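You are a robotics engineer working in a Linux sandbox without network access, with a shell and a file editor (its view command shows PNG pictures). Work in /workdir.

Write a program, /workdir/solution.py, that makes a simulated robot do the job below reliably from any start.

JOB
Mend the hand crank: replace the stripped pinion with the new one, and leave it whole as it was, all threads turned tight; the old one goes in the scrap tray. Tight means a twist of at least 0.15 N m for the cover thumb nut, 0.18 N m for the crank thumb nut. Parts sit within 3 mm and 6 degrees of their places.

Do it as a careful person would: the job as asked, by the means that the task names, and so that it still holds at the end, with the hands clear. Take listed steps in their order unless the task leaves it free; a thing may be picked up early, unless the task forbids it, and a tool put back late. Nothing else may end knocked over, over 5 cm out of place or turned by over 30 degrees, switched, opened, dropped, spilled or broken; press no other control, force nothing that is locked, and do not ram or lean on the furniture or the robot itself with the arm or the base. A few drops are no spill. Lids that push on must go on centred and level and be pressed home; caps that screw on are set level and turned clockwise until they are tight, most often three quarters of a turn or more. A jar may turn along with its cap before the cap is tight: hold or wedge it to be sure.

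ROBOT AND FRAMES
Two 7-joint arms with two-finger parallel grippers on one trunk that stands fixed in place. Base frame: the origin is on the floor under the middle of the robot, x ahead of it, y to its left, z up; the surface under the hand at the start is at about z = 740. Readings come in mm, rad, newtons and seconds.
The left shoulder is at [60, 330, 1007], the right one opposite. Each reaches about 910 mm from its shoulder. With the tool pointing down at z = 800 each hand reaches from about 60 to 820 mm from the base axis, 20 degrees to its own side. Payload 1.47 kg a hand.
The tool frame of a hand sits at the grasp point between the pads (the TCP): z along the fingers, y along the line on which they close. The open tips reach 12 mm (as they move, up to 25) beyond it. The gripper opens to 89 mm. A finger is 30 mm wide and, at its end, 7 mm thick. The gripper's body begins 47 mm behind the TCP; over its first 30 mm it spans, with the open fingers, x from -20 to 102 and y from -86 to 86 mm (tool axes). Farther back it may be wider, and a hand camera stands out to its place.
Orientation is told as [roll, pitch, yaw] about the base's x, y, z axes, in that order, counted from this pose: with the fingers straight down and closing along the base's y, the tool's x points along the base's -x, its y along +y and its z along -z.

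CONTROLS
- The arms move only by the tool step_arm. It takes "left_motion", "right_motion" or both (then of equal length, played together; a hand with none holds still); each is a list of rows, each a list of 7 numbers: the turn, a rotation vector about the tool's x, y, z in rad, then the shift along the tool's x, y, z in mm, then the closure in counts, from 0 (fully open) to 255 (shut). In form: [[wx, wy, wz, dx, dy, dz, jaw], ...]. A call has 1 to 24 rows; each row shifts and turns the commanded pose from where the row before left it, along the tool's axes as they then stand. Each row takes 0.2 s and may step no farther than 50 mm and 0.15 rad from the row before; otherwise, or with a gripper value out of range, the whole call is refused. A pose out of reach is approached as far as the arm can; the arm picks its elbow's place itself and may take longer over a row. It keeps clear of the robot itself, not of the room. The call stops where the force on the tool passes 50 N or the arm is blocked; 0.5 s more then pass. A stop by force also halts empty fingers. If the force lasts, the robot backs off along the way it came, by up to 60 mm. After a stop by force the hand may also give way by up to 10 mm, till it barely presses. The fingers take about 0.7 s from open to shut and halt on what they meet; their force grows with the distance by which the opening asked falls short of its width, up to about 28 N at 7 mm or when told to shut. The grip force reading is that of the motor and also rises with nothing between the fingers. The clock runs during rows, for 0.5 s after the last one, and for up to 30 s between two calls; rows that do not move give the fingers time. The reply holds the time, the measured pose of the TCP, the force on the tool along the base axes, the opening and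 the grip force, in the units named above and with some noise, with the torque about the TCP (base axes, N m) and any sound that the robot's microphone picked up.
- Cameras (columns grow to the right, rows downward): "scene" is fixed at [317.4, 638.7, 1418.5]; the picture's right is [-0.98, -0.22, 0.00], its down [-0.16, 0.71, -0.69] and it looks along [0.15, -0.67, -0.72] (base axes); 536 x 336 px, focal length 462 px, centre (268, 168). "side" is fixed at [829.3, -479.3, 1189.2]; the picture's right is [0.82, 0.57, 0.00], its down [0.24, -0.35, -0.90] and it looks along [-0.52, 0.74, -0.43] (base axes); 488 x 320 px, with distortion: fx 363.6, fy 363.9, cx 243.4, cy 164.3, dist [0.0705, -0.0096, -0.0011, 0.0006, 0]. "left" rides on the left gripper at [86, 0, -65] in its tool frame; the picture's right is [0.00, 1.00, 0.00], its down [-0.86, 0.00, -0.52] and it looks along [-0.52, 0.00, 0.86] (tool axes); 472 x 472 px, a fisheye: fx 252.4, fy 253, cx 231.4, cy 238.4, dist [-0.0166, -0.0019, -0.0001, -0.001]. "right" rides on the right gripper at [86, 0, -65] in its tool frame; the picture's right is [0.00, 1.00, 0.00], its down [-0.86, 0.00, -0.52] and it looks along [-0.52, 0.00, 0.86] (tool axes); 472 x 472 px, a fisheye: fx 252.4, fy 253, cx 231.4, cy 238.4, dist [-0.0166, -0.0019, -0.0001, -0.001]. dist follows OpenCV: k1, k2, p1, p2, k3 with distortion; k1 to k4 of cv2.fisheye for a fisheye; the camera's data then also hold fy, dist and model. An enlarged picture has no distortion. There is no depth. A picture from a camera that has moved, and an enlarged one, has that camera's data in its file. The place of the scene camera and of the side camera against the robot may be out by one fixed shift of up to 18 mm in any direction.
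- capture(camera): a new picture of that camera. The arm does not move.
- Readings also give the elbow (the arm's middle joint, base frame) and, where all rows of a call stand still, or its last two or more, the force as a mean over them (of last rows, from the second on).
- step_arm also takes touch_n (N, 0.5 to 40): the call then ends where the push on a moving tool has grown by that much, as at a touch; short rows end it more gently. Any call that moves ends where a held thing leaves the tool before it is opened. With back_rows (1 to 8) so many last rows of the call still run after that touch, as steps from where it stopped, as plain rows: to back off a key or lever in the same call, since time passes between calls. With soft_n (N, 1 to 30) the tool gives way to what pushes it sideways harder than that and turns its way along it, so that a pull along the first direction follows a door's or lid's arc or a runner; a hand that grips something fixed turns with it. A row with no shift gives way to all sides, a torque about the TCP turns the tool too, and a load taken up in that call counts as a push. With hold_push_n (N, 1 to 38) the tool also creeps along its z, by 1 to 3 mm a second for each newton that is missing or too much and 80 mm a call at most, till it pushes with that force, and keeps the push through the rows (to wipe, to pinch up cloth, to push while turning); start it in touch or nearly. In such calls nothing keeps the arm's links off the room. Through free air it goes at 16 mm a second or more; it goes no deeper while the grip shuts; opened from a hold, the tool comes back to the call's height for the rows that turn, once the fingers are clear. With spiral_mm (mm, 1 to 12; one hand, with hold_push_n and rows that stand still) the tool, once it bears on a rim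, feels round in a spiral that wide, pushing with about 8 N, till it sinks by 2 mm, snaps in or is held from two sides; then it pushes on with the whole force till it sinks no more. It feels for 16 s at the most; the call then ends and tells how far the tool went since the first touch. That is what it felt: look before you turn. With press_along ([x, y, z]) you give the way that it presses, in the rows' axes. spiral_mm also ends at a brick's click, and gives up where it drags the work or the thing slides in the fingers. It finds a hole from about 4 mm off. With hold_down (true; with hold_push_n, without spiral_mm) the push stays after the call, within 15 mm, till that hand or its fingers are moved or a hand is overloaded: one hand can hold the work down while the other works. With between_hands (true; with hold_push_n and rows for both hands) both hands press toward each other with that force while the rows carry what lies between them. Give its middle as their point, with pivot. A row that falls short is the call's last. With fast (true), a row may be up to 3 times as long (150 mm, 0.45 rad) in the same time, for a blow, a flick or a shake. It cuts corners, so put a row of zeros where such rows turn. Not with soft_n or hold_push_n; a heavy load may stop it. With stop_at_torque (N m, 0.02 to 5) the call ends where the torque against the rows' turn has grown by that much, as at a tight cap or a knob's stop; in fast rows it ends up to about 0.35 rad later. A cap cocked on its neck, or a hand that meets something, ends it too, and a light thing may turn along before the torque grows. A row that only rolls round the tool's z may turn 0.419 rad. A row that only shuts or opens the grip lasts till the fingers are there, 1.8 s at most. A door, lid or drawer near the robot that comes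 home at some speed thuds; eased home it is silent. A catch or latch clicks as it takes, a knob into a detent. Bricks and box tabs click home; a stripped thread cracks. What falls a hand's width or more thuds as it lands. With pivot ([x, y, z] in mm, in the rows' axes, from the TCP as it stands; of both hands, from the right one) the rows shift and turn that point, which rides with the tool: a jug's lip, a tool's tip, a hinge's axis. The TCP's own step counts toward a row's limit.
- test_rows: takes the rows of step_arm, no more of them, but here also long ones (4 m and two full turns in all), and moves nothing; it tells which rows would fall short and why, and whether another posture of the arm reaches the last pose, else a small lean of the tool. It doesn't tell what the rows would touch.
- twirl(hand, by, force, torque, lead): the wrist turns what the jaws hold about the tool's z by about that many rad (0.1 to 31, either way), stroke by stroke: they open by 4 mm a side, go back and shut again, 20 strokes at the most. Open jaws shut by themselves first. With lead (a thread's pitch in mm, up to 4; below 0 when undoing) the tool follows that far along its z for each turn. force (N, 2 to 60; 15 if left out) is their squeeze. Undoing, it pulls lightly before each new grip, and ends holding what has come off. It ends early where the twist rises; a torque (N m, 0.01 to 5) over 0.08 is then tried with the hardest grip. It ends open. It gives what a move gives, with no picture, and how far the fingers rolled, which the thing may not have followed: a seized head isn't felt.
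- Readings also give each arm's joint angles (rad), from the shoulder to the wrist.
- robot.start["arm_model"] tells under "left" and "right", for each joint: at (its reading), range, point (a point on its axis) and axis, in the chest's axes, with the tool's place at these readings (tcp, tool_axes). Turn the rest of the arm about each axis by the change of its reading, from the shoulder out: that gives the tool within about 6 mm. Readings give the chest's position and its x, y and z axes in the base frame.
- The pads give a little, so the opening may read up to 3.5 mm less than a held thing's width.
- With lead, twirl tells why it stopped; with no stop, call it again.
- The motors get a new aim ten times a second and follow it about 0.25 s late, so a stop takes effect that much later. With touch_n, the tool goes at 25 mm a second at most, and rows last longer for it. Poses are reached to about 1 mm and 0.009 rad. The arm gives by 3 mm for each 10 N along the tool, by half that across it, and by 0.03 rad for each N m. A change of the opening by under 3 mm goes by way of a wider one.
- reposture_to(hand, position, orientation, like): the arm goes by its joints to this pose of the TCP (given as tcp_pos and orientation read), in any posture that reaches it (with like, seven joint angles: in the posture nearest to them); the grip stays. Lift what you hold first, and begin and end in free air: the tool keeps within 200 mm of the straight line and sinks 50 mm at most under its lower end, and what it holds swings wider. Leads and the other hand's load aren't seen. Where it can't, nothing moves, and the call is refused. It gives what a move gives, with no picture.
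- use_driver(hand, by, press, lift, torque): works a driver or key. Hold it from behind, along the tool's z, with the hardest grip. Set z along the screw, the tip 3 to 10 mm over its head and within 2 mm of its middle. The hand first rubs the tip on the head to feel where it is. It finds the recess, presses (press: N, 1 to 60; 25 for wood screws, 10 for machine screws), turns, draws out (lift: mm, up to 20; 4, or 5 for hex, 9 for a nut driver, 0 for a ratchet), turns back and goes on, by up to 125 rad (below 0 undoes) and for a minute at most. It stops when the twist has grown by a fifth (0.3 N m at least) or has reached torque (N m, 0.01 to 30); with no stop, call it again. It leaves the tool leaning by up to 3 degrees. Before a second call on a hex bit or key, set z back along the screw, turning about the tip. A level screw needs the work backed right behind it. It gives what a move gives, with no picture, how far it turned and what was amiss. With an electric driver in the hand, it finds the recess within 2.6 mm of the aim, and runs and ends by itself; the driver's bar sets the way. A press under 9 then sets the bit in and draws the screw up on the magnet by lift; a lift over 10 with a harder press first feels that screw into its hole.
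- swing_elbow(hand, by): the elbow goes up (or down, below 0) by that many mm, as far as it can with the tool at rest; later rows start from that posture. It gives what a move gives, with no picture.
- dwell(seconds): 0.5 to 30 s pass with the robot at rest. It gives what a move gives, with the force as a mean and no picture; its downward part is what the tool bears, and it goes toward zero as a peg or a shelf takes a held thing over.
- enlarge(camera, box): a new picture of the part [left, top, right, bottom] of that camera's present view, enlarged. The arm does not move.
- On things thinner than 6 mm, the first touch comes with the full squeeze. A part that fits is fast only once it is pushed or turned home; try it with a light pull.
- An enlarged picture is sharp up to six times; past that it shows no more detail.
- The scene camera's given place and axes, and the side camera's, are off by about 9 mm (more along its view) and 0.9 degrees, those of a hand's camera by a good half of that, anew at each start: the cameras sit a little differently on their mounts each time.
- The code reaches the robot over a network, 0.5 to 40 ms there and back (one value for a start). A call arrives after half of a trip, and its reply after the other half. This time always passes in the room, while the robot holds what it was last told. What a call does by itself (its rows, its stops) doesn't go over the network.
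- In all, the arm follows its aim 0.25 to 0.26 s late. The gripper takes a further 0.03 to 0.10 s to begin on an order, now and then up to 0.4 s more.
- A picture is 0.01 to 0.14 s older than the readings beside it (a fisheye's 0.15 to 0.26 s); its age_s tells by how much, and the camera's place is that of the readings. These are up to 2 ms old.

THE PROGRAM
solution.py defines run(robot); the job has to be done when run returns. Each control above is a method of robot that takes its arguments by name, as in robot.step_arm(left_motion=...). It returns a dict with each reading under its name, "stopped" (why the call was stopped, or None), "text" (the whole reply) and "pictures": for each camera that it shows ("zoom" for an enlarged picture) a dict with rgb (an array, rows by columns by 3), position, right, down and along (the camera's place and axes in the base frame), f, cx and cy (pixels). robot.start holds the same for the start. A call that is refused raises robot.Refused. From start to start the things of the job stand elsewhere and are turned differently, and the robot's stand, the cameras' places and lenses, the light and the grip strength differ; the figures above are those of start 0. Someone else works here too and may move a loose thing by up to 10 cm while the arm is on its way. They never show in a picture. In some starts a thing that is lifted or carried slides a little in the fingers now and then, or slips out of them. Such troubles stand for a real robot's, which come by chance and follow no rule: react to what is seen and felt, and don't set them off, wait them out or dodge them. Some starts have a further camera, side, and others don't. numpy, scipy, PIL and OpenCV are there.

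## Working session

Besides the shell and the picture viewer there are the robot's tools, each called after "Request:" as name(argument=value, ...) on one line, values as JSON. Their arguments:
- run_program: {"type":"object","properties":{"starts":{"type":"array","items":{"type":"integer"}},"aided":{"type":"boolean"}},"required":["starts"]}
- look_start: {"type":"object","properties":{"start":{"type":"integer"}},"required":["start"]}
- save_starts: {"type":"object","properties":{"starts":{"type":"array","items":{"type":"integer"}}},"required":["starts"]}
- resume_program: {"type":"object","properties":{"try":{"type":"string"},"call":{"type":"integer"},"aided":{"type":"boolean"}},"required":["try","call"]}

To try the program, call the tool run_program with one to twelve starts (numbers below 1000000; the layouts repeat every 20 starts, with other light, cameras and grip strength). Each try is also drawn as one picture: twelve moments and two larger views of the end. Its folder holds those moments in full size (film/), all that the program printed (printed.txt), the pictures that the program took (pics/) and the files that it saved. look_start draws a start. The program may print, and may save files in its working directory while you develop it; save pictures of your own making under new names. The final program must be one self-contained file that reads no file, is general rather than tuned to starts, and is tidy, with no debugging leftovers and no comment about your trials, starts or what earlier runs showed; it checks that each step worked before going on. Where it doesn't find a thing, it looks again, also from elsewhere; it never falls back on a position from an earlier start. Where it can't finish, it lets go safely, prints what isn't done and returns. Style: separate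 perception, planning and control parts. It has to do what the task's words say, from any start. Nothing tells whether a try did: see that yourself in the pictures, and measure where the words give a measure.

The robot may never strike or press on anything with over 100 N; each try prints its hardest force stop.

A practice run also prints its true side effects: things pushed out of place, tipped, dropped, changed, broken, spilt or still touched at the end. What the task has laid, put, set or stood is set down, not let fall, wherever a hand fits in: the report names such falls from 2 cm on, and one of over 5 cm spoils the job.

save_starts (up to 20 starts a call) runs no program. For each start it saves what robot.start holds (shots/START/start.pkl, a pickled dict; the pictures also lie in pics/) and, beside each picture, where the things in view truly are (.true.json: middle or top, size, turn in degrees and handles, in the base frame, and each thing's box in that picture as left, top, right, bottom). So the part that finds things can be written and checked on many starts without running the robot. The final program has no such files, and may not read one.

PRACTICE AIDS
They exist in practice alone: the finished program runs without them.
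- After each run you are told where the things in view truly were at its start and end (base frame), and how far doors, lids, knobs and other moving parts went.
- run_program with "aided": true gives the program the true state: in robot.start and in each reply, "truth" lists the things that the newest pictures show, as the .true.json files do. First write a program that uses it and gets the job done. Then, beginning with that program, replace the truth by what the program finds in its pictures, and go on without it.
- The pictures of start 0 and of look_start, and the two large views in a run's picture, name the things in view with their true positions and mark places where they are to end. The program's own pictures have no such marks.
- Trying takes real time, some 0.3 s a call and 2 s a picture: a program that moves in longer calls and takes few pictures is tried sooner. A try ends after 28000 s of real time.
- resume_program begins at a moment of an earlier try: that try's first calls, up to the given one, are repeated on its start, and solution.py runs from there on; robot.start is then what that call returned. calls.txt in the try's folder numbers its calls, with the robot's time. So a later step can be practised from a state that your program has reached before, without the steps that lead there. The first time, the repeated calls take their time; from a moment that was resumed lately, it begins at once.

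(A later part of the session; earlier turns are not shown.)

```bash
cd /workdir; cat src/p4* src/p5*
```

```text
# ================================================================ planning

SHOULDERS = {"left": np.array([60.0, 330.0, 1007.0]), "right": np.array([60.0, -330.0, 1007.0])}
CAMERA = np.array([86.0, 0.0, 64.0])
WRIST_RANGE = 2.6


def azimuth(side, position):
    return np.arctan2(*(position[:2] - SHOULDERS[side][:2])[::-1])


def within_reach(side, pose):
    """Whether the arm can hold the hand at this pose, with room for the wrist to turn."""
    position = pose[:3, 3]
    wrist = apply(pose, [0, 0, 240]) - SHOULDERS[side]
    return (200 < distance(position, SHOULDERS[side]) and np.linalg.norm(wrist) < 708
            and abs(wrap(yaw_of(pose) - azimuth(side, position))) <= WRIST_RANGE + 0.15)


def looking_at(point, yaw, pitch=0.0, height=170.0, ahead=0.0):
    """The hand's pose (x toward its camera, z up the arm) that has the camera over a point."""
    axes = Rotation.from_euler("yz", [pitch, yaw]).as_matrix()
    return frame(point + [0, 0, height] + ahead * heading(yaw) - axes @ CAMERA, axes)


def hand_boxes(opening):
    """Boxes round the hand, in its frame: x from, x to, y from, y to, and the z of the underside."""
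    tip, half = -tip_reach(opening), opening / 2
    boxes = [[-20, 20, -half - 42, half + 42, tip + 48], [-20, 102, -35, 35, 47], [-55, 55, -86, 86, 65]]
    for inner, outer, z in ((half, half + 8, tip), (half, half + 16, tip + 16)):
        boxes += [[-15, 15, inner, outer, z], [-15, 15, -outer, -inner, z]]
    return np.array(boxes, float)


def load_box(shape, hold):
    points = apply(hold, np.vstack([shape.bulk, shape.bulk * [1, 1, 0]]))
    low, high = points.min(axis=0), points.max(axis=0)
    return np.array([[low[0], high[0], low[1], high[1], low[2]]])


def gaps(pose, boxes, obstacles):
    """For each box and obstacle point, their distance seen from above and the hand's z at which they meet."""
    x, y = ((obstacles - pose[:3, 3]) @ upright([0, 0, 0], yaw_of(pose))[:3, :3]).T[:2]
    x0, x1, y0, y1, underside = boxes.T[..., None]
    across = np.hypot(np.maximum(np.maximum(x0 - x, x - x1), 0), np.maximum(np.maximum(y0 - y, y - y1), 0))
    return across, obstacles[:, 2] - underside


def clearance(pose, boxes, obstacles):
    """How far sideways the boxes are from whatever reaches up to them."""
    across, meeting = gaps(pose, boxes, obstacles)
    return across[meeting + 2 > pose[2, 3]].min(initial=200.0)


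def safe_height(poses, boxes, obstacles):
    """The least z at which the hand passes over everything at all these poses."""
    meetings = (meeting[across < 12] for across, meeting in (gaps(pose, boxes, obstacles) for pose in poses))
    return max(meeting.max(initial=0.0) for meeting in meetings) + 14


def sweep(start, goal, turn, count):
    """Poses along the straight way between two poses, which turns by so much about the vertical."""
    lean = Rotation.from_matrix(upright([0, 0, 0], -turn)[:3, :3] @ goal[:3, :3] @ start[:3, :3].T).as_rotvec()
    return [upright(start[:3, 3] + share * (goal[:3, 3] - start[:3, 3]), share * turn)
            @ twist(np.r_[0, 0, 0, share * lean]) @ frame([0, 0, 0], start[:3, :3])
            for share in np.linspace(0, 1, count + 1)]


class Bench:
    """What is known of the mat and the things on it, and where the hand has room."""

    def __init__(self):
        self.floor = 752.0
        self.low = self.high = self.colour = self.body = self.tray = None
        self.clutter = np.empty((0, 3))
        self.crank_nut = Part("crank thumb nut", CRANK_NUT, upright([0, 0, 76]))
        self.crank_arm = Part("crank arm", CRANK_ARM, upright([0, 0, 60]))
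        self.cover_nuts = [Part("cover thumb nut", COVER_NUT, raised(stud, 47)) for stud in STUDS]
        self.cover = Part("gear cover", COVER, upright([0, 0, 24]))
        self.old_pinion = Part("stripped pinion", PINION, upright([48, 0, 26]))
        self.new_pinion = Part("new pinion", PINION, upright([48, 0, 26]), loose=upright([0, 0, 0]))
        self.parts = [self.crank_nut, self.crank_arm, *self.cover_nuts, self.cover, self.old_pinion, self.new_pinion]

    def pose_of(self, part):
        return self.body @ part.seat if part.seated else part.loose

    def crank_edges(self):
        """The edges that the body and the parts on it show from above."""
        edges = PLATE_EDGES + AXLE_EDGES + STUD_EDGES
        if not self.crank_arm.seated:
            edges += HUB_EDGES
        if self.cover.seated:
            cover = COVER.edges.moved(self.cover.seat).where(lambda x, y, z: z < 50)
            for nut in self.cover_nuts:
                if nut.seated:
                    cover = cover.where(lambda x, y, z: np.hypot(x - nut.seat[0, 3], y - nut.seat[1, 3]) > 16)
            edges += cover
        else:
            edges += GEARBOX_EDGES
            if not (self.old_pinion.seated or self.new_pinion.seated):
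                edges += PIN_EDGES
        if self.crank_arm.seated:
            edges = edges.where(lambda x, y, z: (x > 0) | (abs(y) > 20) | (z > 70))
        for nut in (self.crank_nut, *self.cover_nuts):
            if nut.seated:
                edges += nut.shape.edges.moved(nut.seat).where(lambda x, y, z: z > nut.seat[2, 3] + 13.5)
        return edges

    def things(self, without=None):
        """The bulk of everything on the mat but one part."""
        points = [self.clutter, apply(self.body, BODY_BULK)]
        points += [apply(self.pose_of(part), part.shape.bulk) for part in self.parts
                   if not part.held and part is not without]
        if self.tray is not None:
            length, width, height = TRAY_SIZE
            points.append(apply(self.tray, bulk((box(-length, length, -width, width) / 2, height))))
        return np.vstack(points)

    def obstacles(self, without=None):
        """The things on the mat, and whatever may lean beyond its far edge or stand at its ends."""
        y, height = np.meshgrid(np.arange(self.low[1], self.high[1], 20.0), np.arange(0.0, 260.0, 12.0))
        leaflet = np.column_stack([(self.high[0] + 14 + 0.45 * height).ravel(), y.ravel(), height.ravel()])
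        ends = [[x, y, 105] for x in np.arange(self.low[0], self.high[0] + 60, 10.0)
                for y in (self.low[1] - 5, self.high[1] + 5)]
        around = np.vstack([leaflet, ends]) + [0, 0, self.floor]
        return around if self.body is None else np.vstack([around, self.things(without)])

    def grasp(self, side, part, opening, yaw):
        """The hand's pose for holding a part that has room for the fingers and needs little turning."""
        shape, pose = part.shape, self.pose_of(part)
        turns = [0.0] if part.seated and shape.period else np.arange(0, 6.28, shape.period or np.pi / 36)
        options = [levelled(pose) @ upright([0, 0, 0], turn) @ shape.grip for turn in turns]
        boxes, obstacles = hand_boxes(opening), self.obstacles(without=part)
        return max(options, key=lambda option: 100 * within_reach(side, raised(option, 40))
                   + min(clearance(option, boxes, obstacles), 25) - 3 * abs(wrap(yaw_of(option) - yaw)))

    def placing(self, part, hold, yaw):
        """The hand's pose, as near to that yaw as the part allows, that has the held part on its seat."""
        seat, wanted = self.body @ part.seat, yaw + yaw_of(hold)
        if part.shape.period:
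            wanted -= wrap(wanted - yaw_of(seat), part.shape.period)
        return upright(seat[:3, 3], wanted) @ np.linalg.inv(hold)

    def parking(self, side, shape, hold, start):
        """The nearest pose on the bare mat for a held part, well clear of everything else."""
        places = [[x, y, self.floor] for x in np.arange(self.low[0] + 45, self.high[0] - 45, 20.0)
                  for y in np.arange(self.low[1] + 60, self.high[1] - 60, 20.0)]
        options = [(distance(place, start[:3, 3]) + 60 * abs(turn), upright(place, yaw_of(start @ hold) + turn))
                   for place in places for turn in np.arange(-4, 5) * np.pi / 4]
        options.sort(key=lambda option: option[0])
        things, obstacles = cKDTree(self.things()[:, :2]), self.obstacles()
        boxes = hand_boxes(shape.width + 16)
        for gap in (45, 30, 15):
            for _, pose in options:
                points, hand = apply(pose, shape.bulk)[:, :2], pose @ np.linalg.inv(hold)
                if (np.all((points > self.low + 20) & (points < self.high - 20))
                        and distance(hand[:3, 3], SHOULDERS[side]) < 620 and within_reach(side, hand)
                        and things.query(points)[0].min() > gap and clearance(hand, boxes, obstacles) > gap / 2):
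                    return pose
        raise Failure("the mat has no free place")

    def free_turn(self, side, part):
        """The longest span of yaws through which the hand can turn on a nut."""
        position = apply(self.body @ part.seat, part.shape.grip[:3, 3])
        yaws = azimuth(side, position) + np.linspace(-WRIST_RANGE, WRIST_RANGE, 27)
        boxes, obstacles = hand_boxes(part.shape.width + 8), self.obstacles(without=part)
        room = np.array([clearance(upright(position, yaw), boxes, obstacles) for yaw in yaws])
        free = np.flatnonzero(room >= min(6.0, np.median(room)))
        span = max(np.split(free, np.flatnonzero(np.diff(free) > 1) + 1), key=len)
        return yaws[span[0]], yaws[span[-1]]

# ================================================================ control

class Lost(Failure):
    """A part has left the fingers."""


class Hand:
    """An arm and its gripper. The hand's frame has x toward the camera and z up the arm."""
    TO_TOOL = np.array([1, -1, -1, 1, -1, -1])

    def __init__(self, robot, side):
        self.robot, self.side = robot, side
        self.sense = 1 if side == "left" else -1
        self.reply = robot.start
        self.jaw = 0.0
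        self.load_width = None
        self.still = True
        self.sync()

    def read(self, name):
        return self.reply[f"{self.side}_{name}"]

    @property
    def pose(self):
        axes = Rotation.from_euler("xyz", self.read("orientation")).as_matrix()
        return frame(self.read("tcp_pos"), axes * [-1, -1, 1])

    @property
    def opening(self):
        return self.read("grip_width")

    def sync(self):
        """Take the measured pose for the commanded one."""
        self.aim, self.doubt = self.pose, np.ones(2)

    def call(self, name, **arguments):
        self.reply = getattr(self.robot, name)(**arguments)
        self.still = name == "dwell"
        if self.load_width and self.opening < self.load_width - 8:
            self.load_width = None
            self.sync()
            raise Lost("a part slipped out of the fingers")
        return self.reply["stopped"]

    def settle(self):
        if not self.still:
            self.call("dwell", seconds=0.5)

    def play(self, poses, **options):
        """Follow some poses from the first, which is the commanded one. Gives why it stopped, if it did."""
        steps = [np.linalg.inv(a) @ b for a, b in zip(poses, poses[1:])]
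        motions = [np.r_[Rotation.from_matrix(step[:3, :3]).as_rotvec(), step[:3, 3]] for step in steps]
        rows = [[*(motion * self.TO_TOOL).round(7).tolist(), self.jaw] for motion in motions]
        self.aim = poses[-1]
        for first in range(0, len(rows), 24):
            if self.call("step_arm", **{f"{self.side}_motion": rows[first:first + 24]}, **options):
                return self.reply["stopped"]
        return None

    def turn_to(self, goal):
        """The turn about the vertical to a pose that keeps the wrist within its range."""
        swing = wrap(azimuth(self.side, goal[:3, 3]) - azimuth(self.side, self.aim[:3, 3]))
        wrist = self.sense * self.read("joint angles")[6]
        return wrap(wrist + yaw_of(goal) - yaw_of(self.aim) - swing) - wrist + swing

    def way_to(self, goal, step):
        turn = self.turn_to(goal)
        angle = abs(turn) + np.arccos(np.clip(goal[:3, 2] @ self.aim[:3, 2], -1, 1))
        length = np.linalg.norm(goal[:3, 3] - self.aim[:3, 3])
        return sweep(self.aim, goal, turn, int(max(length / step, angle / 0.14)) + 1)

    def move(self, goal):
        """Go straight to a pose through free air. Tells whether it got there."""
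        length = np.linalg.norm(goal[:3, 3] - self.aim[:3, 3])
        if self.play(self.way_to(goal, 40.0)):
            self.sync()
            return False
        return self._track(length, 1.5)

    def feel(self, goal, force=4.0, step=4.0):
        """Go slowly to a pose, but only as far as a touch. Tells whether it got there."""
        length = np.linalg.norm(goal[:3, 3] - self.aim[:3, 3])
        if not self.play(self.way_to(goal, step), touch_n=force):
            return self._track(length, 0.15)
        if distance(self.pose[:3, 3], goal[:3, 3]) < 2:
            self.aim = raised(goal, self.pose[2, 3] - goal[2, 3])
        else:
            self.sync()
        return False

    def _track(self, length, noise):
        """Improve the estimate of the commanded pose by a reading, which scatters round it."""
        shift = self.pose[:3, 3] - self.aim[:3, 3]
        lean = Rotation.from_matrix(self.pose[:3, :3] @ self.aim[:3, :3].T).as_rotvec()
        if np.linalg.norm(shift) > 8 or np.linalg.norm(lean) > 0.04:
            self.sync()
            return False
        self.doubt += [0.02 + (0.003 * length) ** 2, 0.03]
        gain = self.doubt / (self.doubt + [noise, 1.0])
        self.doubt *= 1 - gain
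        self.aim = frame(self.aim[:3, 3] + gain[0] * shift,
                         Rotation.from_rotvec(gain[1] * lean).as_matrix() @ self.aim[:3, :3])
        return True

    def set_opening(self, opening):
        self.load_width = None
        if closure(opening) != self.jaw:
            self.jaw = closure(opening)
            self.play([self.aim, self.aim])

    def grip(self, width):
        """Shut the fingers. Tells whether they hold something of that width."""
        self.set_opening(0)
        if abs(self.opening - width) < 3:
            self.load_width = self.opening
        return self.load_width is not None

    def roll(self, angle, lead=0.0, axis=None, step=0.415, **options):
        """Turn anticlockwise about an upright axis, by default the hand's, following a thread of that lead."""
        count = int(abs(angle) / step) + 1
        pivot = self.aim if axis is None else frame(axis)
        turn = upright([0, 0, lead * angle / count / (2 * np.pi)], angle / count)
        poses = [pivot @ np.linalg.matrix_power(turn, k) @ np.linalg.inv(pivot) @ self.aim for k in range(count + 1)]
        stopped = self.play(poses, fast=bool(lead) and step > 0.15, **options)
        if stopped:
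            self.sync()
        return stopped

    def twist_felt(self):
        """The torque with which the hand turns clockwise what it holds."""
        self.call("dwell", seconds=0.5)
        return self.read("wrist_torque")[2]

    def reposture(self, goal):
        """Go to a pose in the posture with the elbow over the line from the shoulder to the hand."""
        bearing = float(azimuth(self.side, goal[:3, 3]))
        wrist = float(wrap(yaw_of(goal) - bearing))
        angles = Rotation.from_matrix(goal[:3, :3] * [-1, -1, 1]).as_euler("xyz")
        try:
            self.call("reposture_to", hand=self.side, position=goal[:3, 3].tolist(), orientation=angles.tolist(),
                      like=[-self.sense * bearing, 0.3, 0.0, 1.7, 0.0, 1.3, self.sense * wrist])
        except self.robot.Refused:
            return False
        self.sync()
        return True


class Eye:
    """The camera on a hand."""

    def __init__(self, robot, hand):
        self.robot, self.hand = robot, hand
        self.lens = robot.start["pictures"][hand.side]
        self.place = np.linalg.inv(hand.pose) @ camera_pose(self.lens)
        self.mount = np.eye(4)

    def shift(self, rise):
        """Take the camera to sit so much farther up the arm."""
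        self.mount = np.linalg.inv(self.place) @ raised(self.place @ self.mount, rise)

    def wide(self):
        self.hand.settle()
        return self._view(self.robot.capture(camera=self.hand.side)["pictures"][self.hand.side])

    def close(self, points, margin):
        """An enlarged view of those points that are in sight, with a margin round them."""
        self.hand.settle()
        camera = self.hand.pose @ self.place @ self.mount
        size = np.array(np.shape(self.lens["rgb"])[1::-1])
        pixels = project(self.lens, camera, points)
        shown = np.linalg.norm(pixels - size / 2, axis=1) < 0.42 * size[0]
        shown &= ~behind_hand(self.hand.pose, self.hand.opening, camera[:3, 3], points)
        if not shown.any():
            return self.wide()
        margin *= self.lens["f"] / np.linalg.norm(points[shown] - camera[:3, 3], axis=1).mean()
        low, high = pixels[shown].min(axis=0) - margin, pixels[shown].max(axis=0) + margin
        half = np.clip((high - low) / 2, 40, size / 2)
        middle = np.clip((low + high) / 2, half, size - half)
        corners = np.r_[middle - half, middle + half].round().astype(int).tolist()
        return self._view(self.robot.enlarge(camera=self.hand.side, box=corners)["pictures"]["zoom"])

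    def _view(self, picture):
        return View(picture, self.mount, self.hand.pose, self.hand.opening)
```

```bash
cd /workdir; cat src/p6*
```

```text
class Worker:
    """An arm at the bench: it finds parts, takes them and puts them where they belong."""

    def __init__(self, robot, side, bench):
        self.side, self.bench = side, bench
        self.hand = Hand(robot, side)
        self.eye = Eye(robot, self.hand)
        self.part = self.hold = None

    # ------------------------------------------------------------ getting about

    @property
    def yaw(self):
        return yaw_of(self.hand.aim)

    def travel(self, goal):
        """Go over everything to a pose, or to as little above it as is safe."""
        if not self._pass_over(goal):
            self.straighten()
            if not self._pass_over(goal):
                raise Failure("the arm can't get to where it is needed")

    def _pass_over(self, goal):
        hand, obstacles = self.hand, self.bench.obstacles()
        boxes = hand_boxes(hand.opening)
        if self.part:
            boxes = np.vstack([boxes, load_box(self.part.shape, self.hold)])
        lowest = self.bench.floor - boxes[:, 4].min() + 26
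        goal = raised(goal, max(safe_height([goal], boxes, obstacles), lowest, goal[2, 3]) - goal[2, 3])
        height = max(safe_height(hand.way_to(goal, 12.0), boxes, obstacles), lowest)
        stations = [raised(pose, height - pose[2, 3]) for pose in (hand.aim, goal) if pose[2, 3] < height - 2]
        return all(hand.move(station) or hand.move(station) for station in stations + [goal])

    def straighten(self):
        """Bring the arm back to its plain posture, high over the near edge of the mat."""
        hand, home = self.hand, SHOULDERS[self.side] + [360, 0, 0]
        hand.move(raised(hand.aim, max(home[2] - hand.aim[2, 3], 0)))
        hand.reposture(upright(home))

    def viewpoint(self, point, yaw, height, ahead=0.0):
        """A pose in reach, turned as little as may be from that yaw, with the camera over a point."""
        options = [looking_at(point, yaw + turn, height=height, ahead=ahead - back)
                   for back in (0, 50) for turn in (0, 0.4, -0.4, 0.8, -0.8, 1.4, -1.4, 2.2, -2.2, np.pi)]
        for option in options:
            if within_reach(self.side, raised(option, 30)):
                return option
        raise Failure("the arm can't get to where it is needed")

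    def retreat(self, by=24.0):
        self.hand.feel(raised(self.hand.aim, by), force=10, step=8.0)

    # ------------------------------------------------------------ looking

    def see(self, points=None, margin=0.0):
        """A view, enlarged on some points if given, without what the hand's load hides."""
        view = self.eye.wide() if points is None else self.eye.close(points, margin)
        if self.part:
            view.block(apply(view.hand @ self.hold, self.part.shape.envelope))
        return view

    def survey(self):
        """Two views from high up that take in the whole mat."""
        bench, views = self.bench, []
        middle = (bench.low + bench.high) / 2
        for aside in sorted((-170, 170), key=lambda y: abs(middle[1] + y - self.hand.aim[1, 3])):
            self.travel(self.viewpoint(at_height(middle + [50, aside], bench.floor), 0.0, 320))
            views.append(self.see())
        return views

    def chart(self, views):
        bench = self.bench
        return Chart(views, at_height((bench.low + bench.high) / 2, bench.floor + 6), 480, bench.colour)

    def find_crank(self, views):
        """Where the crank roughly stands, by its edges within the large patches on the mat."""
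        bench = self.bench
        for blob in self.chart(views).things(bench.low + 6, bench.high - 6)[:3]:
            if blob.area < 6000:
                break
            middle = at_height(blob.points.mean(axis=0), bench.floor)
            self.travel(self.viewpoint(middle, 0.0, 280))
            view = self.see(np.array([middle + [0, 0, 30]]), 115)
            pose, score = search(view, bench.crank_edges(), upright(middle), 60, np.radians(np.arange(0, 360, 4)), 2.0)
            if score > 0.3:
                bench.body = pose
                return
        raise Failure("the crank is not to be seen")

    def calibrate(self):
        """Find the camera's mounting error and the mat's height from views all round the crank."""
        bench, views, poses = self.bench, [], []
        edges, middle = bench.crank_edges(), apply(bench.body, [18, 0, 50])
        bearing = azimuth(self.side, middle)
        for turn, pitch, ahead in ((1.5, 0, 0), (0.7, 0.3, 70), (0, -0.45, 0), (-0.7, 0, 90), (-1.5, 0, 0)):
            self.travel(looking_at(middle, bearing + turn, pitch, 175 - 55 * pitch, ahead))
            view = self.see(apply(bench.body, edges.points), 12)
            pose = max((search(view, edges, raised(bench.body, dz), 18, np.radians([-4, -2, 0, 2, 4]))
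                        for dz in (-8, 0, 8)), key=lambda found: found[1])[0]
            pose = refine(view, edges, pose, (X, Y, Z, YAW), reaches=(2.0, 1.2))[0]
            pose, share = refine(view, edges, pose, range(6))
            if share > 0.45:
                views.append(view)
                poses.append(pose)
        if len(views) < 4:
            raise Failure("the crank is not to be made out")
        mount, pose, share = calibrate(views, poses, edges)
        if share < 0.5:
            raise Failure("the views of the crank don't agree")
        self.eye.mount, bench.body, bench.floor = mount, pose, pose[2, 3]

    def touch_off(self):
        """Touch the top of the crank thumb nut with the fingertips, to tie the camera's heights to theirs."""
        bench, hand = self.bench, self.hand
        top = apply(bench.pose_of(bench.crank_nut), [0, 0, CRANK_NUT.height + tip_reach(0)])
        touch = upright(top, bench.free_turn(self.side, bench.crank_nut)[0])
        hand.set_opening(0)
        self.travel(touch)
        if hand.feel(raised(touch, 6)) and not hand.feel(raised(touch, -5), 3.0, 0.7):
            rise = hand.pose[2, 3] - top[2]
            self.eye.shift(rise)
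            bench.body, bench.floor = raised(bench.body, rise), bench.floor + rise
        self.retreat()

    def measure_crank(self, yaw):
        """Look down on the crank to learn exactly where it stands."""
        bench = self.bench
        for _ in range(3):
            edges, middle = bench.crank_edges(), apply(bench.body, [22, 0, 16])
            self.travel(self.viewpoint(middle, yaw, 190, 0 if self.part is bench.cover else 25))
            view = self.see(apply(bench.body, edges.points), 6)
            guess = search(view, edges, bench.body, 14, np.radians(np.arange(-9, 10, 1.5)))[0]
            pose, share = max((refine(view, edges, start, (X, Y, YAW)) for start in (bench.body, guess)),
                              key=lambda found: found[1])
            if share > 0.5:
                bench.body = pose
                return
            self.find_crank(self.survey())
        raise Failure("the crank is not to be made out")

    def measure_seat(self):
        """See past the held part where its seat is. Tells whether the crank is still there."""
        bench, seat = self.bench, self.part.seat
        edges = bench.crank_edges().where(lambda x, y, z: np.hypot(x - seat[0, 3], y) < 35 + 50 * (seat[0, 3] < 9))
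        view = self.see(apply(bench.body, edges.points), 3)
        pose, share = refine(view, edges, bench.body, (X, Y), reaches=(1.2, 0.8, 0.5))
        if share > 0.4:
            bench.body = pose
        return share > 0.4

    def spot(self, shape, guess, reach, turn):
        """The pose of a part that lies near a guess, if it is seen there."""
        view = self.see(apply(guess, shape.edges.points), reach + 3)
        pose, share = fit_lying(view, shape, guess, reach, turn)
        return pose if share > 0.55 else None

    def sight(self, shape, guess):
        """The pose of a part that is between the fingers, if it is seen there."""
        pose, share = fit_gripped(self.eye.close(apply(guess, shape.edges.points), 7), shape, guess)
        return pose if share > 0.55 else None

    def strays(self, part):
        """Places on the mat where something lies that is none of the other things, nearest first."""
        bench = self.bench
        blobs = self.chart(self.survey()).things(bench.low + 6, bench.high - 6)
        others = cKDTree(bench.things(without=part)[:, :2])
        blobs = [blob for blob in blobs if blob.area > 120
                 and np.mean(others.query(blob.points[:, :2])[0] > 14) > 0.4]
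        blobs.sort(key=lambda blob: distance(blob.pose[:3, 3], part.loose[:3, 3]))
        return [upright(at_height(blob.points.mean(axis=0), bench.floor)) for blob in blobs]

    def find(self, part):
        """Look at a loose part from above; search the mat for it if it is not where it was."""
        def guesses():
            yield part.loose, 12, 0.2
            for _ in range(2):
                for place in self.strays(part)[:4]:
                    yield place, 8 + 0.4 * part.shape.radius, np.pi

        for guess, reach, turn in guesses():
            yaw = yaw_of(self.bench.grasp(self.side, part, part.shape.width + 12, self.yaw))
            self.travel(self.viewpoint(guess[:3, 3], yaw, 140 + part.shape.radius, 25))
            pose = self.spot(part.shape, guess, reach, turn)
            if pose is not None:
                part.loose = pose
                return
        raise Failure(f"the {part.name} is not to be found")

    def check_hold(self):
        """See how the part now sits in the fingers."""
        self.hand.settle()
        pose = self.sight(self.part.shape, self.hand.pose @ self.hold)
        if pose is not None:
            self.hold = np.linalg.inv(self.hand.pose) @ pose
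        return self.hold if pose is not None else None

    # ------------------------------------------------------------ taking

    def reach_for(self, part, yaw):
        """Bring the open fingers round a part, and see that it is between them. Gives its pose."""
        bench, hand, shape = self.bench, self.hand, part.shape
        for _ in range(5):
            if part.seated:
                self.measure_crank(yaw)
            else:
                self.find(part)
            grasp = bench.grasp(self.side, part, shape.width + 11, yaw)
            hand.set_opening(shape.width + 11)
            self.travel(grasp)
            if hand.feel(raised(grasp, 8), step=8.0) and hand.feel(grasp):
                expected = bench.pose_of(part) @ shape.stance
                pose = self.sight(shape, expected)
                if pose is not None and np.linalg.norm(pose[:3, 3] - expected[:3, 3]) < 4:
                    return pose
            self.retreat()
        raise Failure(f"the fingers don't get round the {part.name}")

    def take(self, part):
        """Take up a part that is loose or lies free on its seat."""
        hand, shape = self.hand, part.shape
        for _ in range(4):
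            pose = self.reach_for(part, yaw_of(self.bench.body) if part.seated else self.yaw)
            if hand.grip(shape.width) and self.lift(part, pose, shape.entry + 3 if part.seated else 8, 12):
                return
            hand.set_opening(shape.width + 11)
            self.retreat()
        raise Failure(f"the {part.name} can't be taken up")

    def lift(self, part, pose, rise, force):
        """Lift the gripped part if it comes freely, else go back. Tells whether it came."""
        hand, start = self.hand, self.hand.aim
        self.part, self.hold, part.held = part, np.linalg.inv(hand.pose) @ pose, True
        if hand.feel(raised(start, rise), force, force / 4):
            return True
        hand.feel(start, 20)
        self.part, self.hold, part.held = None, None, False
        return False

    def grip_nut(self, part, expected):
        """See the nut on its thread between the open fingers, centre them and grip. Gives its pose."""
        hand, shape = self.hand, part.shape
        pose = self.sight(shape, expected)
        if pose is None:
            raise Failure(f"the {part.name} is not on its thread")
        pose = upright(pose[:3, 3], self.yaw)
        hand.feel(pose @ shape.grip)
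        if not hand.grip(shape.width):
            raise Failure(f"the fingers miss the {part.name}")
        return pose

    def turn_back(self, shape, yaw):
        """Open the fingers round a nut and roll the wrist to begin the next stroke."""
        hand = self.hand
        hand.set_opening(shape.width + 8)
        hand.roll(hand.turn_to(upright(hand.aim[:3, 3], yaw)))

    def unscrew(self, part):
        """Turn a nut off its thread and take it."""
        hand, shape = self.hand, part.shape
        low, high = self.bench.free_turn(self.side, part)
        pose = self.reach_for(part, low)
        seat = self.bench.pose_of(part)[2, 3]
        for _ in range(int(90 / (high - low))):
            pose = self.grip_nut(part, pose)
            hand.roll(high - low, shape.lead)
            pose = raised(pose, (high - low) * shape.lead / (2 * np.pi))
            rise = pose[2, 3] - seat
            if rise > shape.entry - 6 and self.lift(part, upright(pose[:3, 3], self.yaw), 8, 4):
                return
            self.turn_back(shape, low)
        raise Failure(f"the {part.name} doesn't come off")

    # ------------------------------------------------------------ putting

    def let_go(self, loose):
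        """Open the fingers; the part stays at that pose, or on its seat."""
        self.hand.set_opening(self.part.shape.width + 9)
        self.part.loose, self.part.held = loose, False
        self.part = self.hold = None

    def set_down(self, pose):
        """Stand the held part at a pose. Tells whether it met its footing there."""
        hand, resting = self.hand, pose @ self.part.shape.stance
        self.travel(resting @ np.linalg.inv(self.hold))
        self.check_hold()
        goal = resting @ np.linalg.inv(self.hold)
        down = hand.feel(raised(goal, 6), step=8.0) and not hand.feel(raised(goal, -4), 3.0, 1.2)
        if down:
            self.let_go(pose)
        self.retreat()
        return down

    def park(self):
        """Put the held part down on the mat."""
        bench = self.bench
        for _ in range(4):
            place = bench.parking(self.side, self.part.shape, self.hold, self.hand.aim)
            if self.set_down(place):
                return
            bench.clutter = np.vstack([bench.clutter, apply(place, self.part.shape.bulk)])
        raise Failure(f"the {self.part.name} can't be put down")

    def find_tray(self):
        bench = self.bench
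        middle = at_height(bench.tray[:3, 3], bench.floor + TRAY_SIZE[2])
        self.travel(self.viewpoint(middle, azimuth(self.side, middle), 190))
        trays = Chart([self.see()], middle, 200, bench.colour).trays(bench.low, bench.high)
        trays = trays or self.chart(self.survey()).trays(bench.low, bench.high)
        if not trays:
            raise Failure("the scrap tray is not to be found")
        bench.tray = raised(trays[0].pose, bench.floor - trays[0].pose[2, 3])

    def scrap(self):
        """Put the held part in the scrap tray."""
        bench = self.bench
        for _ in range(4):
            self.find_tray()
            options = [bench.tray @ upright([x, 0, TRAY_FLOOR], turn + yaw_of(self.hold))
                       for x in (0, 18, -18) for turn in (np.pi / 2, -np.pi / 2)]
            pose = max(options, key=lambda option: within_reach(self.side, raised(option @ np.linalg.inv(self.hold), 40)))
            if self.set_down(pose):
                return
        raise Failure("the part can't be put in the tray")

    def slide_on(self, yaw, depth):
        """Slide the held part so far on to its post, with the hand as near to that yaw as the part allows."""
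        bench, hand, part = self.bench, self.hand, self.part
        for _ in range(4):
            self.measure_crank(yaw)
            self.travel(raised(bench.placing(part, self.hold, yaw), part.shape.entry + 22))
            self.check_hold()
            self.measure_seat()
            mouth = raised(bench.placing(part, self.hold, yaw), part.shape.entry)
            if all(hand.feel(raised(mouth, rise), step=step) for rise, step in ((8, 8.0), (4, 2.0), (2, 2.0))):
                hand.feel(raised(mouth, -depth - 3), 5.0, 1.0)
                if mouth[2, 3] - hand.pose[2, 3] > depth - 1.5:
                    return
            hand.feel(raised(mouth, 10), force=15)
        raise Failure(f"the {part.name} doesn't go on")

    def fit(self, part):
        """Take a loose part and put it on its seat."""
        self.take(part)
        self.slide_on(yaw_of(self.bench.body), part.shape.entry)
        self.let_go(None)
        self.sight(part.shape, self.bench.pose_of(part))
        self.retreat()

    def screw_on(self, part):
        """Take a loose nut, set it on its thread and turn it tight."""
        hand, shape = self.hand, part.shape
        self.take(part)
        low, high = self.bench.free_turn(self.side, part)
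        self.slide_on(high, 3.5)
        pose = hand.pose @ self.hold
        hand.roll(low - high, shape.lead, pose[:3, 3], stop_at_torque=0.15)
        self.let_go(None)
        seat = self.bench.pose_of(part)[2, 3]
        for _ in range(int(90 / (high - low))):
            self.turn_back(shape, high)
            pose = self.grip_nut(part, pose)
            near = pose[2, 3] - seat < 2.2
            if hand.roll(low - high, shape.lead, step=0.1 if near else 0.415, stop_at_torque=shape.torque):
                hand.twist_felt()
                hand.twist_felt()
                break
        hand.set_opening(shape.width + 8)
        self.sight(shape, pose)
        self.retreat()


class Job:
    """The steps of the repair, in their order."""

    def __init__(self, robot):
        self.bench = bench = Bench()
        self.left, self.right = Worker(robot, "left", bench), Worker(robot, "right", bench)

    def steps(self):
        bench, left = self.bench, self.left
        return [("finding the things", self.look_round),
                *((f"taking off the {part.name}", partial(self.take_off, part))
                  for part in (bench.crank_nut, bench.crank_arm, *bench.cover_nuts, bench.cover)),
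                ("scrapping the stripped pinion", self.scrap),
                *((f"putting on the {part.name}", partial(left.screw_on if part.shape.lead else left.fit, part))
                  for part in (bench.new_pinion, bench.cover, *bench.cover_nuts, bench.crank_arm, bench.crank_nut)),
                ("checking the crank", self.inspect)]

    def look_round(self):
        bench, left, hand = self.bench, self.left, self.right.hand
        rest = at_height(SHOULDERS["right"] + 330 * heading(-0.7), max(hand.pose[2, 3], 1060))
        hand.move(upright(rest, yaw_of(hand.pose) - 0.7 - azimuth("right", hand.pose[:3, 3])))
        bench.low, bench.high = np.array([350.0, -260.0]), np.array([670.0, 540.0])
        left.hand.reposture(upright([470, 310, 1010]))
        views = []
        for _ in range(2):
            views += left.survey()
            chart = left.chart(views)
            bench.colour, (bench.low, bench.high) = chart.colour, chart.mat()
        left.find_crank(views)
        left.calibrate()
        left.touch_off()
        for view in views:
            view.mount = left.eye.mount
        chart = left.chart(views)
        bench.low, bench.high = chart.mat()
        trays = Chart(views[-2:], raised(bench.body, TRAY_SIZE[2])[:3, 3], 560, bench.colour).trays(bench.low, bench.high)
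        crank = cKDTree(apply(bench.body, BODY_BULK)[:, :2])
        small = [blob for blob in chart.things(bench.low + 6, bench.high - 6)
                 if blob.area < 1500 and crank.query(blob.pose[:2, 3])[0] > 15]
        if not trays or not small:
            raise Failure("the scrap tray or the new pinion is not to be seen")
        bench.tray = raised(trays[0].pose, bench.floor - trays[0].pose[2, 3])
        small.sort(key=lambda blob: abs(blob.size - 25).sum())
        bench.new_pinion.loose = upright(at_height(small[0].pose[:3, 3], bench.floor))
        bench.clutter = np.vstack([bench.clutter] + [blob.points[::3] + [0, 0, 16] for blob in small[1:]])

    def take_off(self, part):
        (self.left.unscrew if part.shape.lead else self.left.take)(part)
        self.left.park()

    def scrap(self):
        self.left.take(self.bench.old_pinion)
        self.left.scrap()

    def inspect(self):
        self.left.measure_crank(yaw_of(self.bench.body))


def run(robot):
    job = Job(robot)
    steps = job.steps()
    for done, (name, step) in enumerate(steps):
        try:
            step()
        except Failure as failure:
            print(f"Stopped: {failure}. Not done: {'; '.join(name for name, _ in steps[done:])}.")
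            return
```

```bash
cd /workdir; cat hooks.py dev.py tum.py t7.py exp1.py lg.sh sv.py
```

```text
# ---- development hooks
import pickle as _pk, time as _tm, os as _os, json as _js, traceback as _tb, sys as _sys
DEV=True
CFG=_js.load(open('/workdir/cfg.json'))
np.set_printoptions(precision=2,suppress=True,linewidth=200)
_S=dict(calls=0,t=0,depth=0,views=0,truth={},stack=[])
def log(*a):
    with open('log.txt','a') as f:f.write('%6.1f #%d '%(_S['t'],_S['calls'])+' '*_S['depth']+' '.join(str(x) for x in a)+'\n')
def P(p):
    if p is None:return 'None'
    e=np.degrees(Rotation.from_matrix(p[:3,:3]).as_euler('xyz'))
    return '(%.1f %.1f %.1f | %.1f %.1f %.1f)'%(*p[:3,3],*e)
def _fmt(x):
    if isinstance(x,np.ndarray) and x.shape==(4,4):return P(x)
    if isinstance(x,Part):return x.name
    if isinstance(x,Shape):return [k for k,v in globals().items() if v is x][0]
    if isinstance(x,(float,np.floating)):return '%.2f'%x
    if isinstance(x,(tuple,list)):return '['+' '.join(_fmt(y) for y in x[:5])+']'
    if isinstance(x,View):return 'v%d'%x.id
    if isinstance(x,(Edges,Worker,Job,Hand,Bench,Chart)):return ''
    if isinstance(x,np.ndarray) and x.size>6:return ''
    return str(x)[:100]
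class _Proxy:
    def __init__(s,r):s._r=r;s.start=r.start;s.Refused=r.Refused
    def __getattr__(s,name):
        f=getattr(s._r,name)
        def g(**k):
            _S['calls']+=1;r=f(**k);_S['t']=r.get('time_s',_S['t'])
            for t in r.get('truth') or []:_S['truth'][t['name']]=t
            _S['last_truth']=r.get('truth') or _S.get('last_truth')
            if name not in('capture','enlarge','dwell','test_rows'):
                h=k.get('hand') or ('left' if 'left_motion' in k else 'right');m=k.get(h+'_motion')
                o={a:b for a,b in k.items() if 'motion' not in a and a not in('hand','like','position','orientation')}
                snd=[l for l in r['text'].split('\n') if (':' not in l[:24] or l.startswith(('sound','heard','micro'))) and 'joints allow' not in l]
                log('.',h[0],name if not m else 'rows%d'%len(m),o or '',r[h+'_tcp_pos'],r[h+'_orientation'],'F',r[h+'_ft_force'],'Tz',r[h+'_wrist_torque'][2],'w',r[h+'_grip_width'],'j',np.round(np.array(r[h+'_joint angles'])[[0,1,2,6]],2),('STOP '+r['stopped']) if r['stopped'] else '',' '.join(snd)[:300] if not r['stopped'] or name=='twirl' else '')
            return r
        return g
def _trace(owner,name,before=True):
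    f=owner[name] if isinstance(owner,dict) else getattr(owner,name)
    def g(*a,**k):
        args=' '.join(x for x in map(_fmt,a) if x)
        if before:log('>',name,args)
        _S['depth']+=1;_S['stack'].append(name+(':'+a[1].name if len(a)>1 and isinstance(a[1],Part) else ''))
        try:r=f(*a,**k)
        except Failure as e:log('!!',name,type(e).__name__,e);raise
        finally:_S['depth']-=1;_S['stack'].pop()
        if r is not None and not(name=='refine' and _S['stack'] and _S['stack'][-1].startswith('fit_')):log('<',name,'' if before else args[:50],'=',_fmt(r))
        return r
    if isinstance(owner,dict):owner[name]=g
    else:setattr(owner,name,g)
for _n,_f in list(vars(Worker).items()):
    if callable(_f) and not _n.startswith('_') and _n not in('see','chart','viewpoint','retreat','travel'):_trace(Worker,_n,_n not in('sight','spot','check_hold','grip_nut','turn_back','let_go'))
_trace(Hand,'twist_felt',False)
for _n in('refine','fit_gripped','fit_lying','calibrate'):_trace(globals(),_n,False)
for _n in('parking','free_turn','grasp'):_trace(Bench,_n,False)
_view0=Eye._view
def _view(s,pic):
    v=_view0(s,pic);_S['views']+=1;v.id=_S['views'];w=[x for x in(_S['job'].left,_S['job'].right) if x.eye is s][0];b=w.bench
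    d=dict(pic);d['rgb']=cv2.imencode('.jpg',np.asarray(pic['rgb']),[1,97,cv2.IMWRITE_JPEG_SAMPLING_FACTOR,cv2.IMWRITE_JPEG_SAMPLING_FACTOR_444])[1]
    with open('views.pkl','ab') as f:_pk.dump(dict(id=v.id,picture=d,mount=s.mount,hand=v.hand,opening=v.opening,stack=list(_S['stack']),step=_S.get('step'),body=b.body,floor=b.floor,hold=w.hold,part=w.part and w.part.name,loose=[p.loose for p in b.parts],held=[p.held for p in b.parts],truth=_S.get('last_truth'),colour=b.colour,low=b.low,high=b.high),f)
    return v
Eye._view=_view
def _state(job):
    b=job.bench
    return dict(bench={k:v for k,v in vars(b).items() if not isinstance(v,(Part,list))},parts=[{k:v for k,v in vars(p).items() if k!='shape'} for p in b.parts],
        workers=[({k:v for k,v in vars(w.hand).items() if k not in('robot','reply')},{k:v for k,v in w.hand.reply.items() if k!='pictures'},{k:v for k,v in vars(w.eye).items() if k not in('robot','hand')}) for w in(job.left,job.right)],calls=_S['calls'],views=_S['views'])
_steps0=Job.steps
def _steps(job):
    _S['job']=job;out=[]
    for i,(n,f) in enumerate(_steps0(job)):
        def g(i=i,n=n,f=f):
            _S['step']=i;log('=====',i,n,'cpu %.0f'%_tm.process_time());_pk.dump(_state(job),open('ck%d.pkl'%i,'wb'));f()
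        out.append((n,g))
    if CFG.get('exp'):
        def e():
            _S['step']=99;exec(open('/workdir/'+CFG['exp']).read(),dict(globals(),job=job))
        return out[_S.get('first',0):CFG.get('last',0)]+[('exp',e)]
    return out[_S.get('first',0):CFG.get('last',99)]
Job.steps=_steps
_init0=Job.__init__
def _init(job,robot):
    ck=None
    if 'left' not in robot.start.get('pictures',{}) or robot.start.get('time_s',1)>0:
        for d,i in CFG.get('resume',[]):
            c=_pk.load(open('/workdir/runs/%s/ck%d.pkl'%(d,i),'rb'))
            if _os.getcwd().endswith('_'+d.split('_')[1]):ck=c;_S['first']=i
        robot.start=dict(ck['workers'][0][1],pictures={'left':ck['workers'][0][2]['lens'],'right':ck['workers'][1][2]['lens']})
    _init0(job,robot)
    if ck:
        vars(job.bench).update(ck['bench']);_S['calls']=ck['calls'];_S['views']=ck['views']
        for p,d in zip(job.bench.parts,ck['parts']):vars(p).update(d)
        for w,(h,r,e) in zip((job.left,job.right),ck['workers']):vars(w.hand).update(h);w.hand.reply=r;vars(w.eye).update(e)
Job.__init__=_init
_run0=run
def run(robot):
    try:_run0(_Proxy(robot))
    except Exception:log('CRASH',_tb.format_exc());print(_tb.format_exc()[-600:])
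    log('END cpu %.0f'%_tm.process_time())
import glob,pickle
for f in sorted(glob.glob('/workdir/src/p[1-4]_*.py')): exec(compile(open(f).read(),f,'exec'))
from PIL import Image
DOWN=np.diag([-1.,1,-1])
def load(d):return pickle.load(open(d+'/log.pkl','rb'))
def tool_of(p):return frame(p['tcp'],Rotation.from_euler('xyz',p['ori']).as_matrix()@DOWN)
def mk(p,mount=np.eye(4)):return View(p,mount,(tool_of(p),p['width']))
def T(L,name):
    for p in L:
        for t in p['truth'] or []:
            if t['name']==name:return t
def draw(view,edges,pose,scale=2,img=None,col=(255,0,255)):
    im=cv2.resize(np.ascontiguousarray(view.picture['rgb']),None,fx=scale,fy=scale,interpolation=cv2.INTER_CUBIC) if img is None else img
    P=apply(pose,edges.points);u=edges.facing(pose,view.camera[:3,3])&view.shows(P)
    for q in view.project(P[u]):cv2.circle(im,tuple(np.round((q*scale-.5)*8).astype(int)),int(8*max(1,scale*.6)),col,-1,cv2.LINE_AA,3)
    return im
def ortho(view,pose,z,mid,half,cell,tick=10):
    g=level_grid([*mid,z],int(half/cell),cell);g=g[::-1]
    im=np.clip(np.exp(view.sample(view.project(apply(pose,g))))-20,0,255)
    im=(255*(im/255)**.7).astype(np.uint8).copy();n=len(g)
    for k in range(-200,200,tick):
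        c=int(round((k-g[0,0,0])/cell));r=int(round((g[0,0,1]-k)/cell))
        if 0<=c<n:cv2.putText(im,str(k),(c-8,12),0,.35,(0,255,255))
        if 0<=r<n:cv2.putText(im,str(k),(0,r+3),0,.35,(0,255,255))
        for k2 in range(-200,200,tick):
            r=int(round((g[0,0,1]-k2)/cell))
            if 0<=c<n and 0<=r<n:cv2.drawMarker(im,(c,r),(255,0,0),0,5)
    return im
def save(ims,cols,name='v/a.png'):
    h=max(i.shape[0] for i in ims);w=max(i.shape[1] for i in ims);rows=-(-len(ims)//cols)
    M=np.zeros((h*rows,w*cols,3),np.uint8)
    for k,i in enumerate(ims):M[k//cols*h:k//cols*h+i.shape[0],k%cols*w:k%cols*w+i.shape[1]]=i
    Image.fromarray(M).save('/workdir/'+name)
np.set_printoptions(precision=2,suppress=True,linewidth=200)

def views(run):
    out={}
    with open('/workdir/runs/%s/views.pkl'%run,'rb') as f:
        while True:
            try:d=pickle.load(f)
            except EOFError:break
            d['picture']['rgb']=cv2.imdecode(d['picture']['rgb'],1)
            v=View(d['picture'],d['mount'],d['hand'],d['opening']);v.d=d;v.run=run;v.tag='/'.join(x.split(':')[0] for x in d['stack']);v.step=d['step'];out[d['id']]=v
    return out
def lab(im,t):
    im=np.ascontiguousarray(im).copy();cv2.putText(im,t,(3,14),0,.45,(255,255,0));return im
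def PP(p):
    return '(%.2f %.2f %.2f | %.1f %.1f %.1f)'%(*p[:3,3],*np.degrees(Rotation.from_matrix(p[:3,:3]).as_euler('xyz')))
gam=lambda im,g=.6:(255*(im/255.)**g).astype(np.uint8)
def fitin(im,n=380):
    s=n/max(im.shape[:2]);return cv2.resize(im,None,fx=s,fy=s,interpolation=cv2.INTER_AREA)

def edge_volume(views, corner, shape, cell):
    """For each of eight level directions, how well the views agree on such an edge in each cell of a box."""
    half = max(shape[1:]) // 2
    volume = np.zeros((shape[0], 2 * half + 1, 2 * half + 1), complex)
    for level, layer in enumerate(volume):
        grid = level_grid(corner + np.array([half, half, level]) * cell, half, cell)
        layer += np.mean([edge_field(view, grid) for view in views], axis=0)
    return np.array([100 * -(volume * np.exp(-2j * k * np.pi / 8)).real for k in range(8)], np.int16)


def leans(shape):
    """Ways in which a part can lean, each with the turns about the vertical that look different."""
    for tilt in np.radians(np.arange(0, 181, 18)):
        around = int(20 * np.sin(tilt)) + 1
        for spin in [0.0] if shape.small else np.arange(around) * 2 * np.pi / around:
            count = around if shape.small else 48
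            yield Rotation.from_euler("zy", [spin, tilt]).as_matrix(), np.arange(count) * 2 * np.pi / count


def search_tumbled(views, shape, place, reach, rise, count=30):
    """Likely poses of a part that lies anyhow within reach of a place on the mat, up to some rise above it."""
    solid, cell = shape.solid, 2.0 if shape.small else 3.0
    margin = int(np.linalg.norm(solid.skin - solid.middle, axis=1).max() / cell) + 2
    span, levels = int(reach / cell), int(rise / cell) + 2
    width = 2 * (span + margin) + 1
    corner = place - np.array([span + margin, span + margin, 1]) * cell
    volume = edge_volume(views, corner, (levels + 2 * margin, width, width), cell)
    found = []
    for axes, yaws in leans(shape):
        lean = frame(-axes @ solid.middle, axes)
        lean = raised(lean, -apply(lean, solid.skin)[:, 2].min())
        edges = solid.contour(apply(np.linalg.inv(lean), [0, 0, 300])).moved(lean)
        edges = edges.where(lambda *_: np.abs(edges.tangents[:, 2]) < 0.8)
        thin = slice(None, None, len(edges.points) // 70 + 1)
        for yaw in yaws:
            turned = edges.moved(upright([0, 0, 0], yaw))
            cells = np.round(turned.points[thin] / cell).astype(int) + [margin, margin, 0]
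            directions = np.round(np.arctan2(*turned.tangents[thin, 1::-1].T) * 8 / np.pi).astype(int) % 8
            score = np.zeros((levels, 2 * span + 1, 2 * span + 1), np.int16)
            for k, (x, y, z) in zip(directions, np.maximum(cells, 0)):
                score += volume[k, z:z + levels, y:y + 2 * span + 1, x:x + 2 * span + 1]
            z, y, x = np.unravel_index(score.argmax(), score.shape)
            found.append((score[z, y, x] / len(cells), upright(corner + np.array([x + margin, y + margin, z]) * cell, yaw) @ lean))
    found.sort(key=lambda entry: -entry[0])
    return found[:count]


def fit_tumbled(views, solid, pose):
    """Fit a solid's pose to some views. Gives it and the share of the solid's contour that they confirm."""
    for reach in (5.0, 3.0, 2.0, 1.2):
        found = [(view, match_edges(view, solid.contour(apply(np.linalg.inv(pose), view.camera[:3, 3])), pose, reach))
                 for view in views]
        found = [(view, matches) for view, matches in found if matches]
        if len(found) < 2:
            return pose, 0.0
        pose = adjust(found, pose, range(6), frame(apply(pose, solid.middle)), reach)
    return pose, float(np.mean([matches.share(view, pose, 0.7) for view, matches in found]))
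import time
exec(open('/workdir/dev.py').read());exec(open('/workdir/tum.py').read())
SH={'crank thumb nut':CRANK_NUT,'cover thumb nut':COVER_NUT,'crank arm':CRANK_ARM,'gear cover':COVER,'stripped pinion':PINION,'new pinion':PINION}
ims=[]
for r in('024_start26','024_start21','024_start27'):
    V=views(r);ids=[i for i,v in V.items() if v.tag=='drop']
    for k in range(0,len(ids),4):
        vs=[V[i] for i in ids[k:k+4]];name=vs[0].d['stack'][0][5:];sh=SH[name];fl=vs[0].d['floor']
        cam=vs[0].camera[:3,3];t=min((t for v in vs for t in v.d['truth'] if t['name']==name),key=lambda t:distance(t['centre'],cam))
        t0=time.time();F=search_tumbled(vs,sh,at_height(np.array(t['centre'])+[9,-7,0],fl),35,6,12);t1=time.time()
        R=[fit_tumbled(vs,sh.solid,p) for _,p in F];t2=time.time()
        o=np.argsort([-s for _,s in R]);p=R[o[0]][0]
        print(r[-2:],name,t['centre'],t.get('tilt'),'->',apply(p,sh.solid.middle).round(1),'low %.1f'%(apply(p,sh.solid.skin)[:,2].min()-fl),'%.1f %.1f s'%(t1-t0,t2-t1),' '.join('%d:%.0f/%.0f/%.2f'%(i,F[i][0],np.degrees(tilt_of(R[i][0])),R[i][1]) for i in o[[0,1,2,4,7]]))
        v=vs[1];im=draw(v,sh.solid.contour(apply(np.linalg.inv(p),v.camera[:3,3])),p,scale=1);c=v.project(apply(p,sh.solid.middle)).astype(int);h=int((25 if sh.small else 72)/v.pixel_size(p[:3,3]))
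        ims.append(fitin(im[max(c[1]-h,0):c[1]+h,max(c[0]-h,0):c[0]+h],300))
save(ims,5)
w=job.left;b=job.bench;h=w.hand
rng=np.random.default_rng(int(_os.getcwd().split('start')[-1]))
def plain():
    h.reposture(upright([430,300,1000]))
def show(part):
    h.move(raised(h.aim,1000-h.aim[2,3]));plain()
    out=[];pic=h.robot.capture(camera='scene')['pictures']['scene'];cam=camera_pose(pic)
    at=apply(cam,[0,0,(cam[2,3]-1060)/-cam[2,2]]);toward=np.arctan2(-cam[1,2],-cam[0,2])
    for k,(pitch,yaw) in enumerate(((-1.9,toward),(-1.57,toward),(-1.0,toward+1.3))):
        goal=frame(at,Rotation.from_euler('yz',[pitch,yaw]).as_matrix())
        ang=Rotation.from_matrix(goal[:3,:3]*[-1,-1,1]).as_euler('xyz')
        try:h.call('reposture_to',hand='left',position=goal[:3,3].tolist(),orientation=ang.tolist())
        except h.robot.Refused as e:log('EXP refused',e);continue
        h.sync();h.settle()
        p=h.pose@w.hold
        c=project(pic,cam,apply(p,[part.shape.bulk[:,0].mean(),0,10]));r=max(part.shape.radius*1.1,30)
        bx=[int(max(c[0]-r,0)),int(max(c[1]-r,0)),int(min(c[0]+r,535)),int(min(c[1]+r,335))]
        try:z=h.robot.enlarge(camera='scene',box=bx)['pictures']['zoom']
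        except h.robot.Refused as e:z=pic
        out.append((dict(z),p))
    _pk.dump(out,open('under_%s.pkl'%part.name.replace(' ','_'),'wb'))
    plain()
def drop(part):
    place=b.parking('left',CRANK_ARM if part.shape.radius<30 else part.shape,w.hold,upright([520,b.low[1]+400+rng.uniform(-250,250),900]))
    yaw=azimuth('left',place[:3,3])+rng.uniform(-.5,.5)
    w.travel(upright(place[:3,3]+[0,0,200],yaw))
    h.move(frame(place[:3,3]+[0,0,80+part.shape.radius*.7],Rotation.from_euler('yz',[-rng.uniform(1.0,1.45),yaw]).as_matrix())@frame([0,0,25]))
    finish(part,place,yaw)
def finish(part,place,yaw):
    h.set_opening(88);w.part=w.hold=None;part.held=False;part.loose=place
    h.move(raised(h.aim,120));h.move(upright(h.aim[:3,3],yaw))
    _S['stack'].append('drop:'+part.name)
    mid=place[:3,3]
    for turn,ahead in((0,0),(0,110),(1.2,90),(-1.2,90)):
        w.travel(w.viewpoint(mid,yaw+turn,210,ahead));w.see(np.array([mid+[0,0,10]]),95)
    _S['stack'].pop()
    t=[t for t in _S['last_truth'] if t['name']==part.name]
    if t:part.loose=upright(at_height(min((x['centre'] for x in t),key=lambda m:distance(m,mid)),b.floor))
    b.clutter=np.vstack([b.clutter,apply(part.loose,bulk((arc(part.shape.radius*.8),25)))])
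for part in (b.crank_nut,b.crank_arm,b.cover_nuts[0],b.cover_nuts[1],b.cover,b.old_pinion,b.new_pinion):
    try:
        (w.unscrew if part.shape.lead else w.take)(part)
        if _os.getcwd()[-2:]=='26' and part is not b.cover_nuts[1]:show(part)
        drop(part)
    except Lost:finish(part,upright(at_height(h.pose[:3,3],b.floor)),azimuth('left',h.pose[:3,3]))
#!/bin/bash
# lg.sh run step [width]
sed -n "/===== $2 /,/===== $(($2+1)) /p" runs/$1/log.txt | sed 's/  */ /g; s/the force on the tool changed by as much.*/touch/; s/stopped in //; s/(left hand)//' | cut -c1-${3:-190}
import sys
exec(open('/workdir/dev.py').read())
V=views(sys.argv[1]);ids=eval(sys.argv[2]);sc=float(sys.argv[4]) if len(sys.argv)>4 else .67
save([lab(cv2.resize(V[i].picture['rgb'],None,fx=sc,fy=sc,interpolation=cv2.INTER_AREA),'%d s%d %s'%(i,V[i].step,V[i].tag.split('/')[-1])) for i in ids if i in V],int(sys.argv[3]))
```

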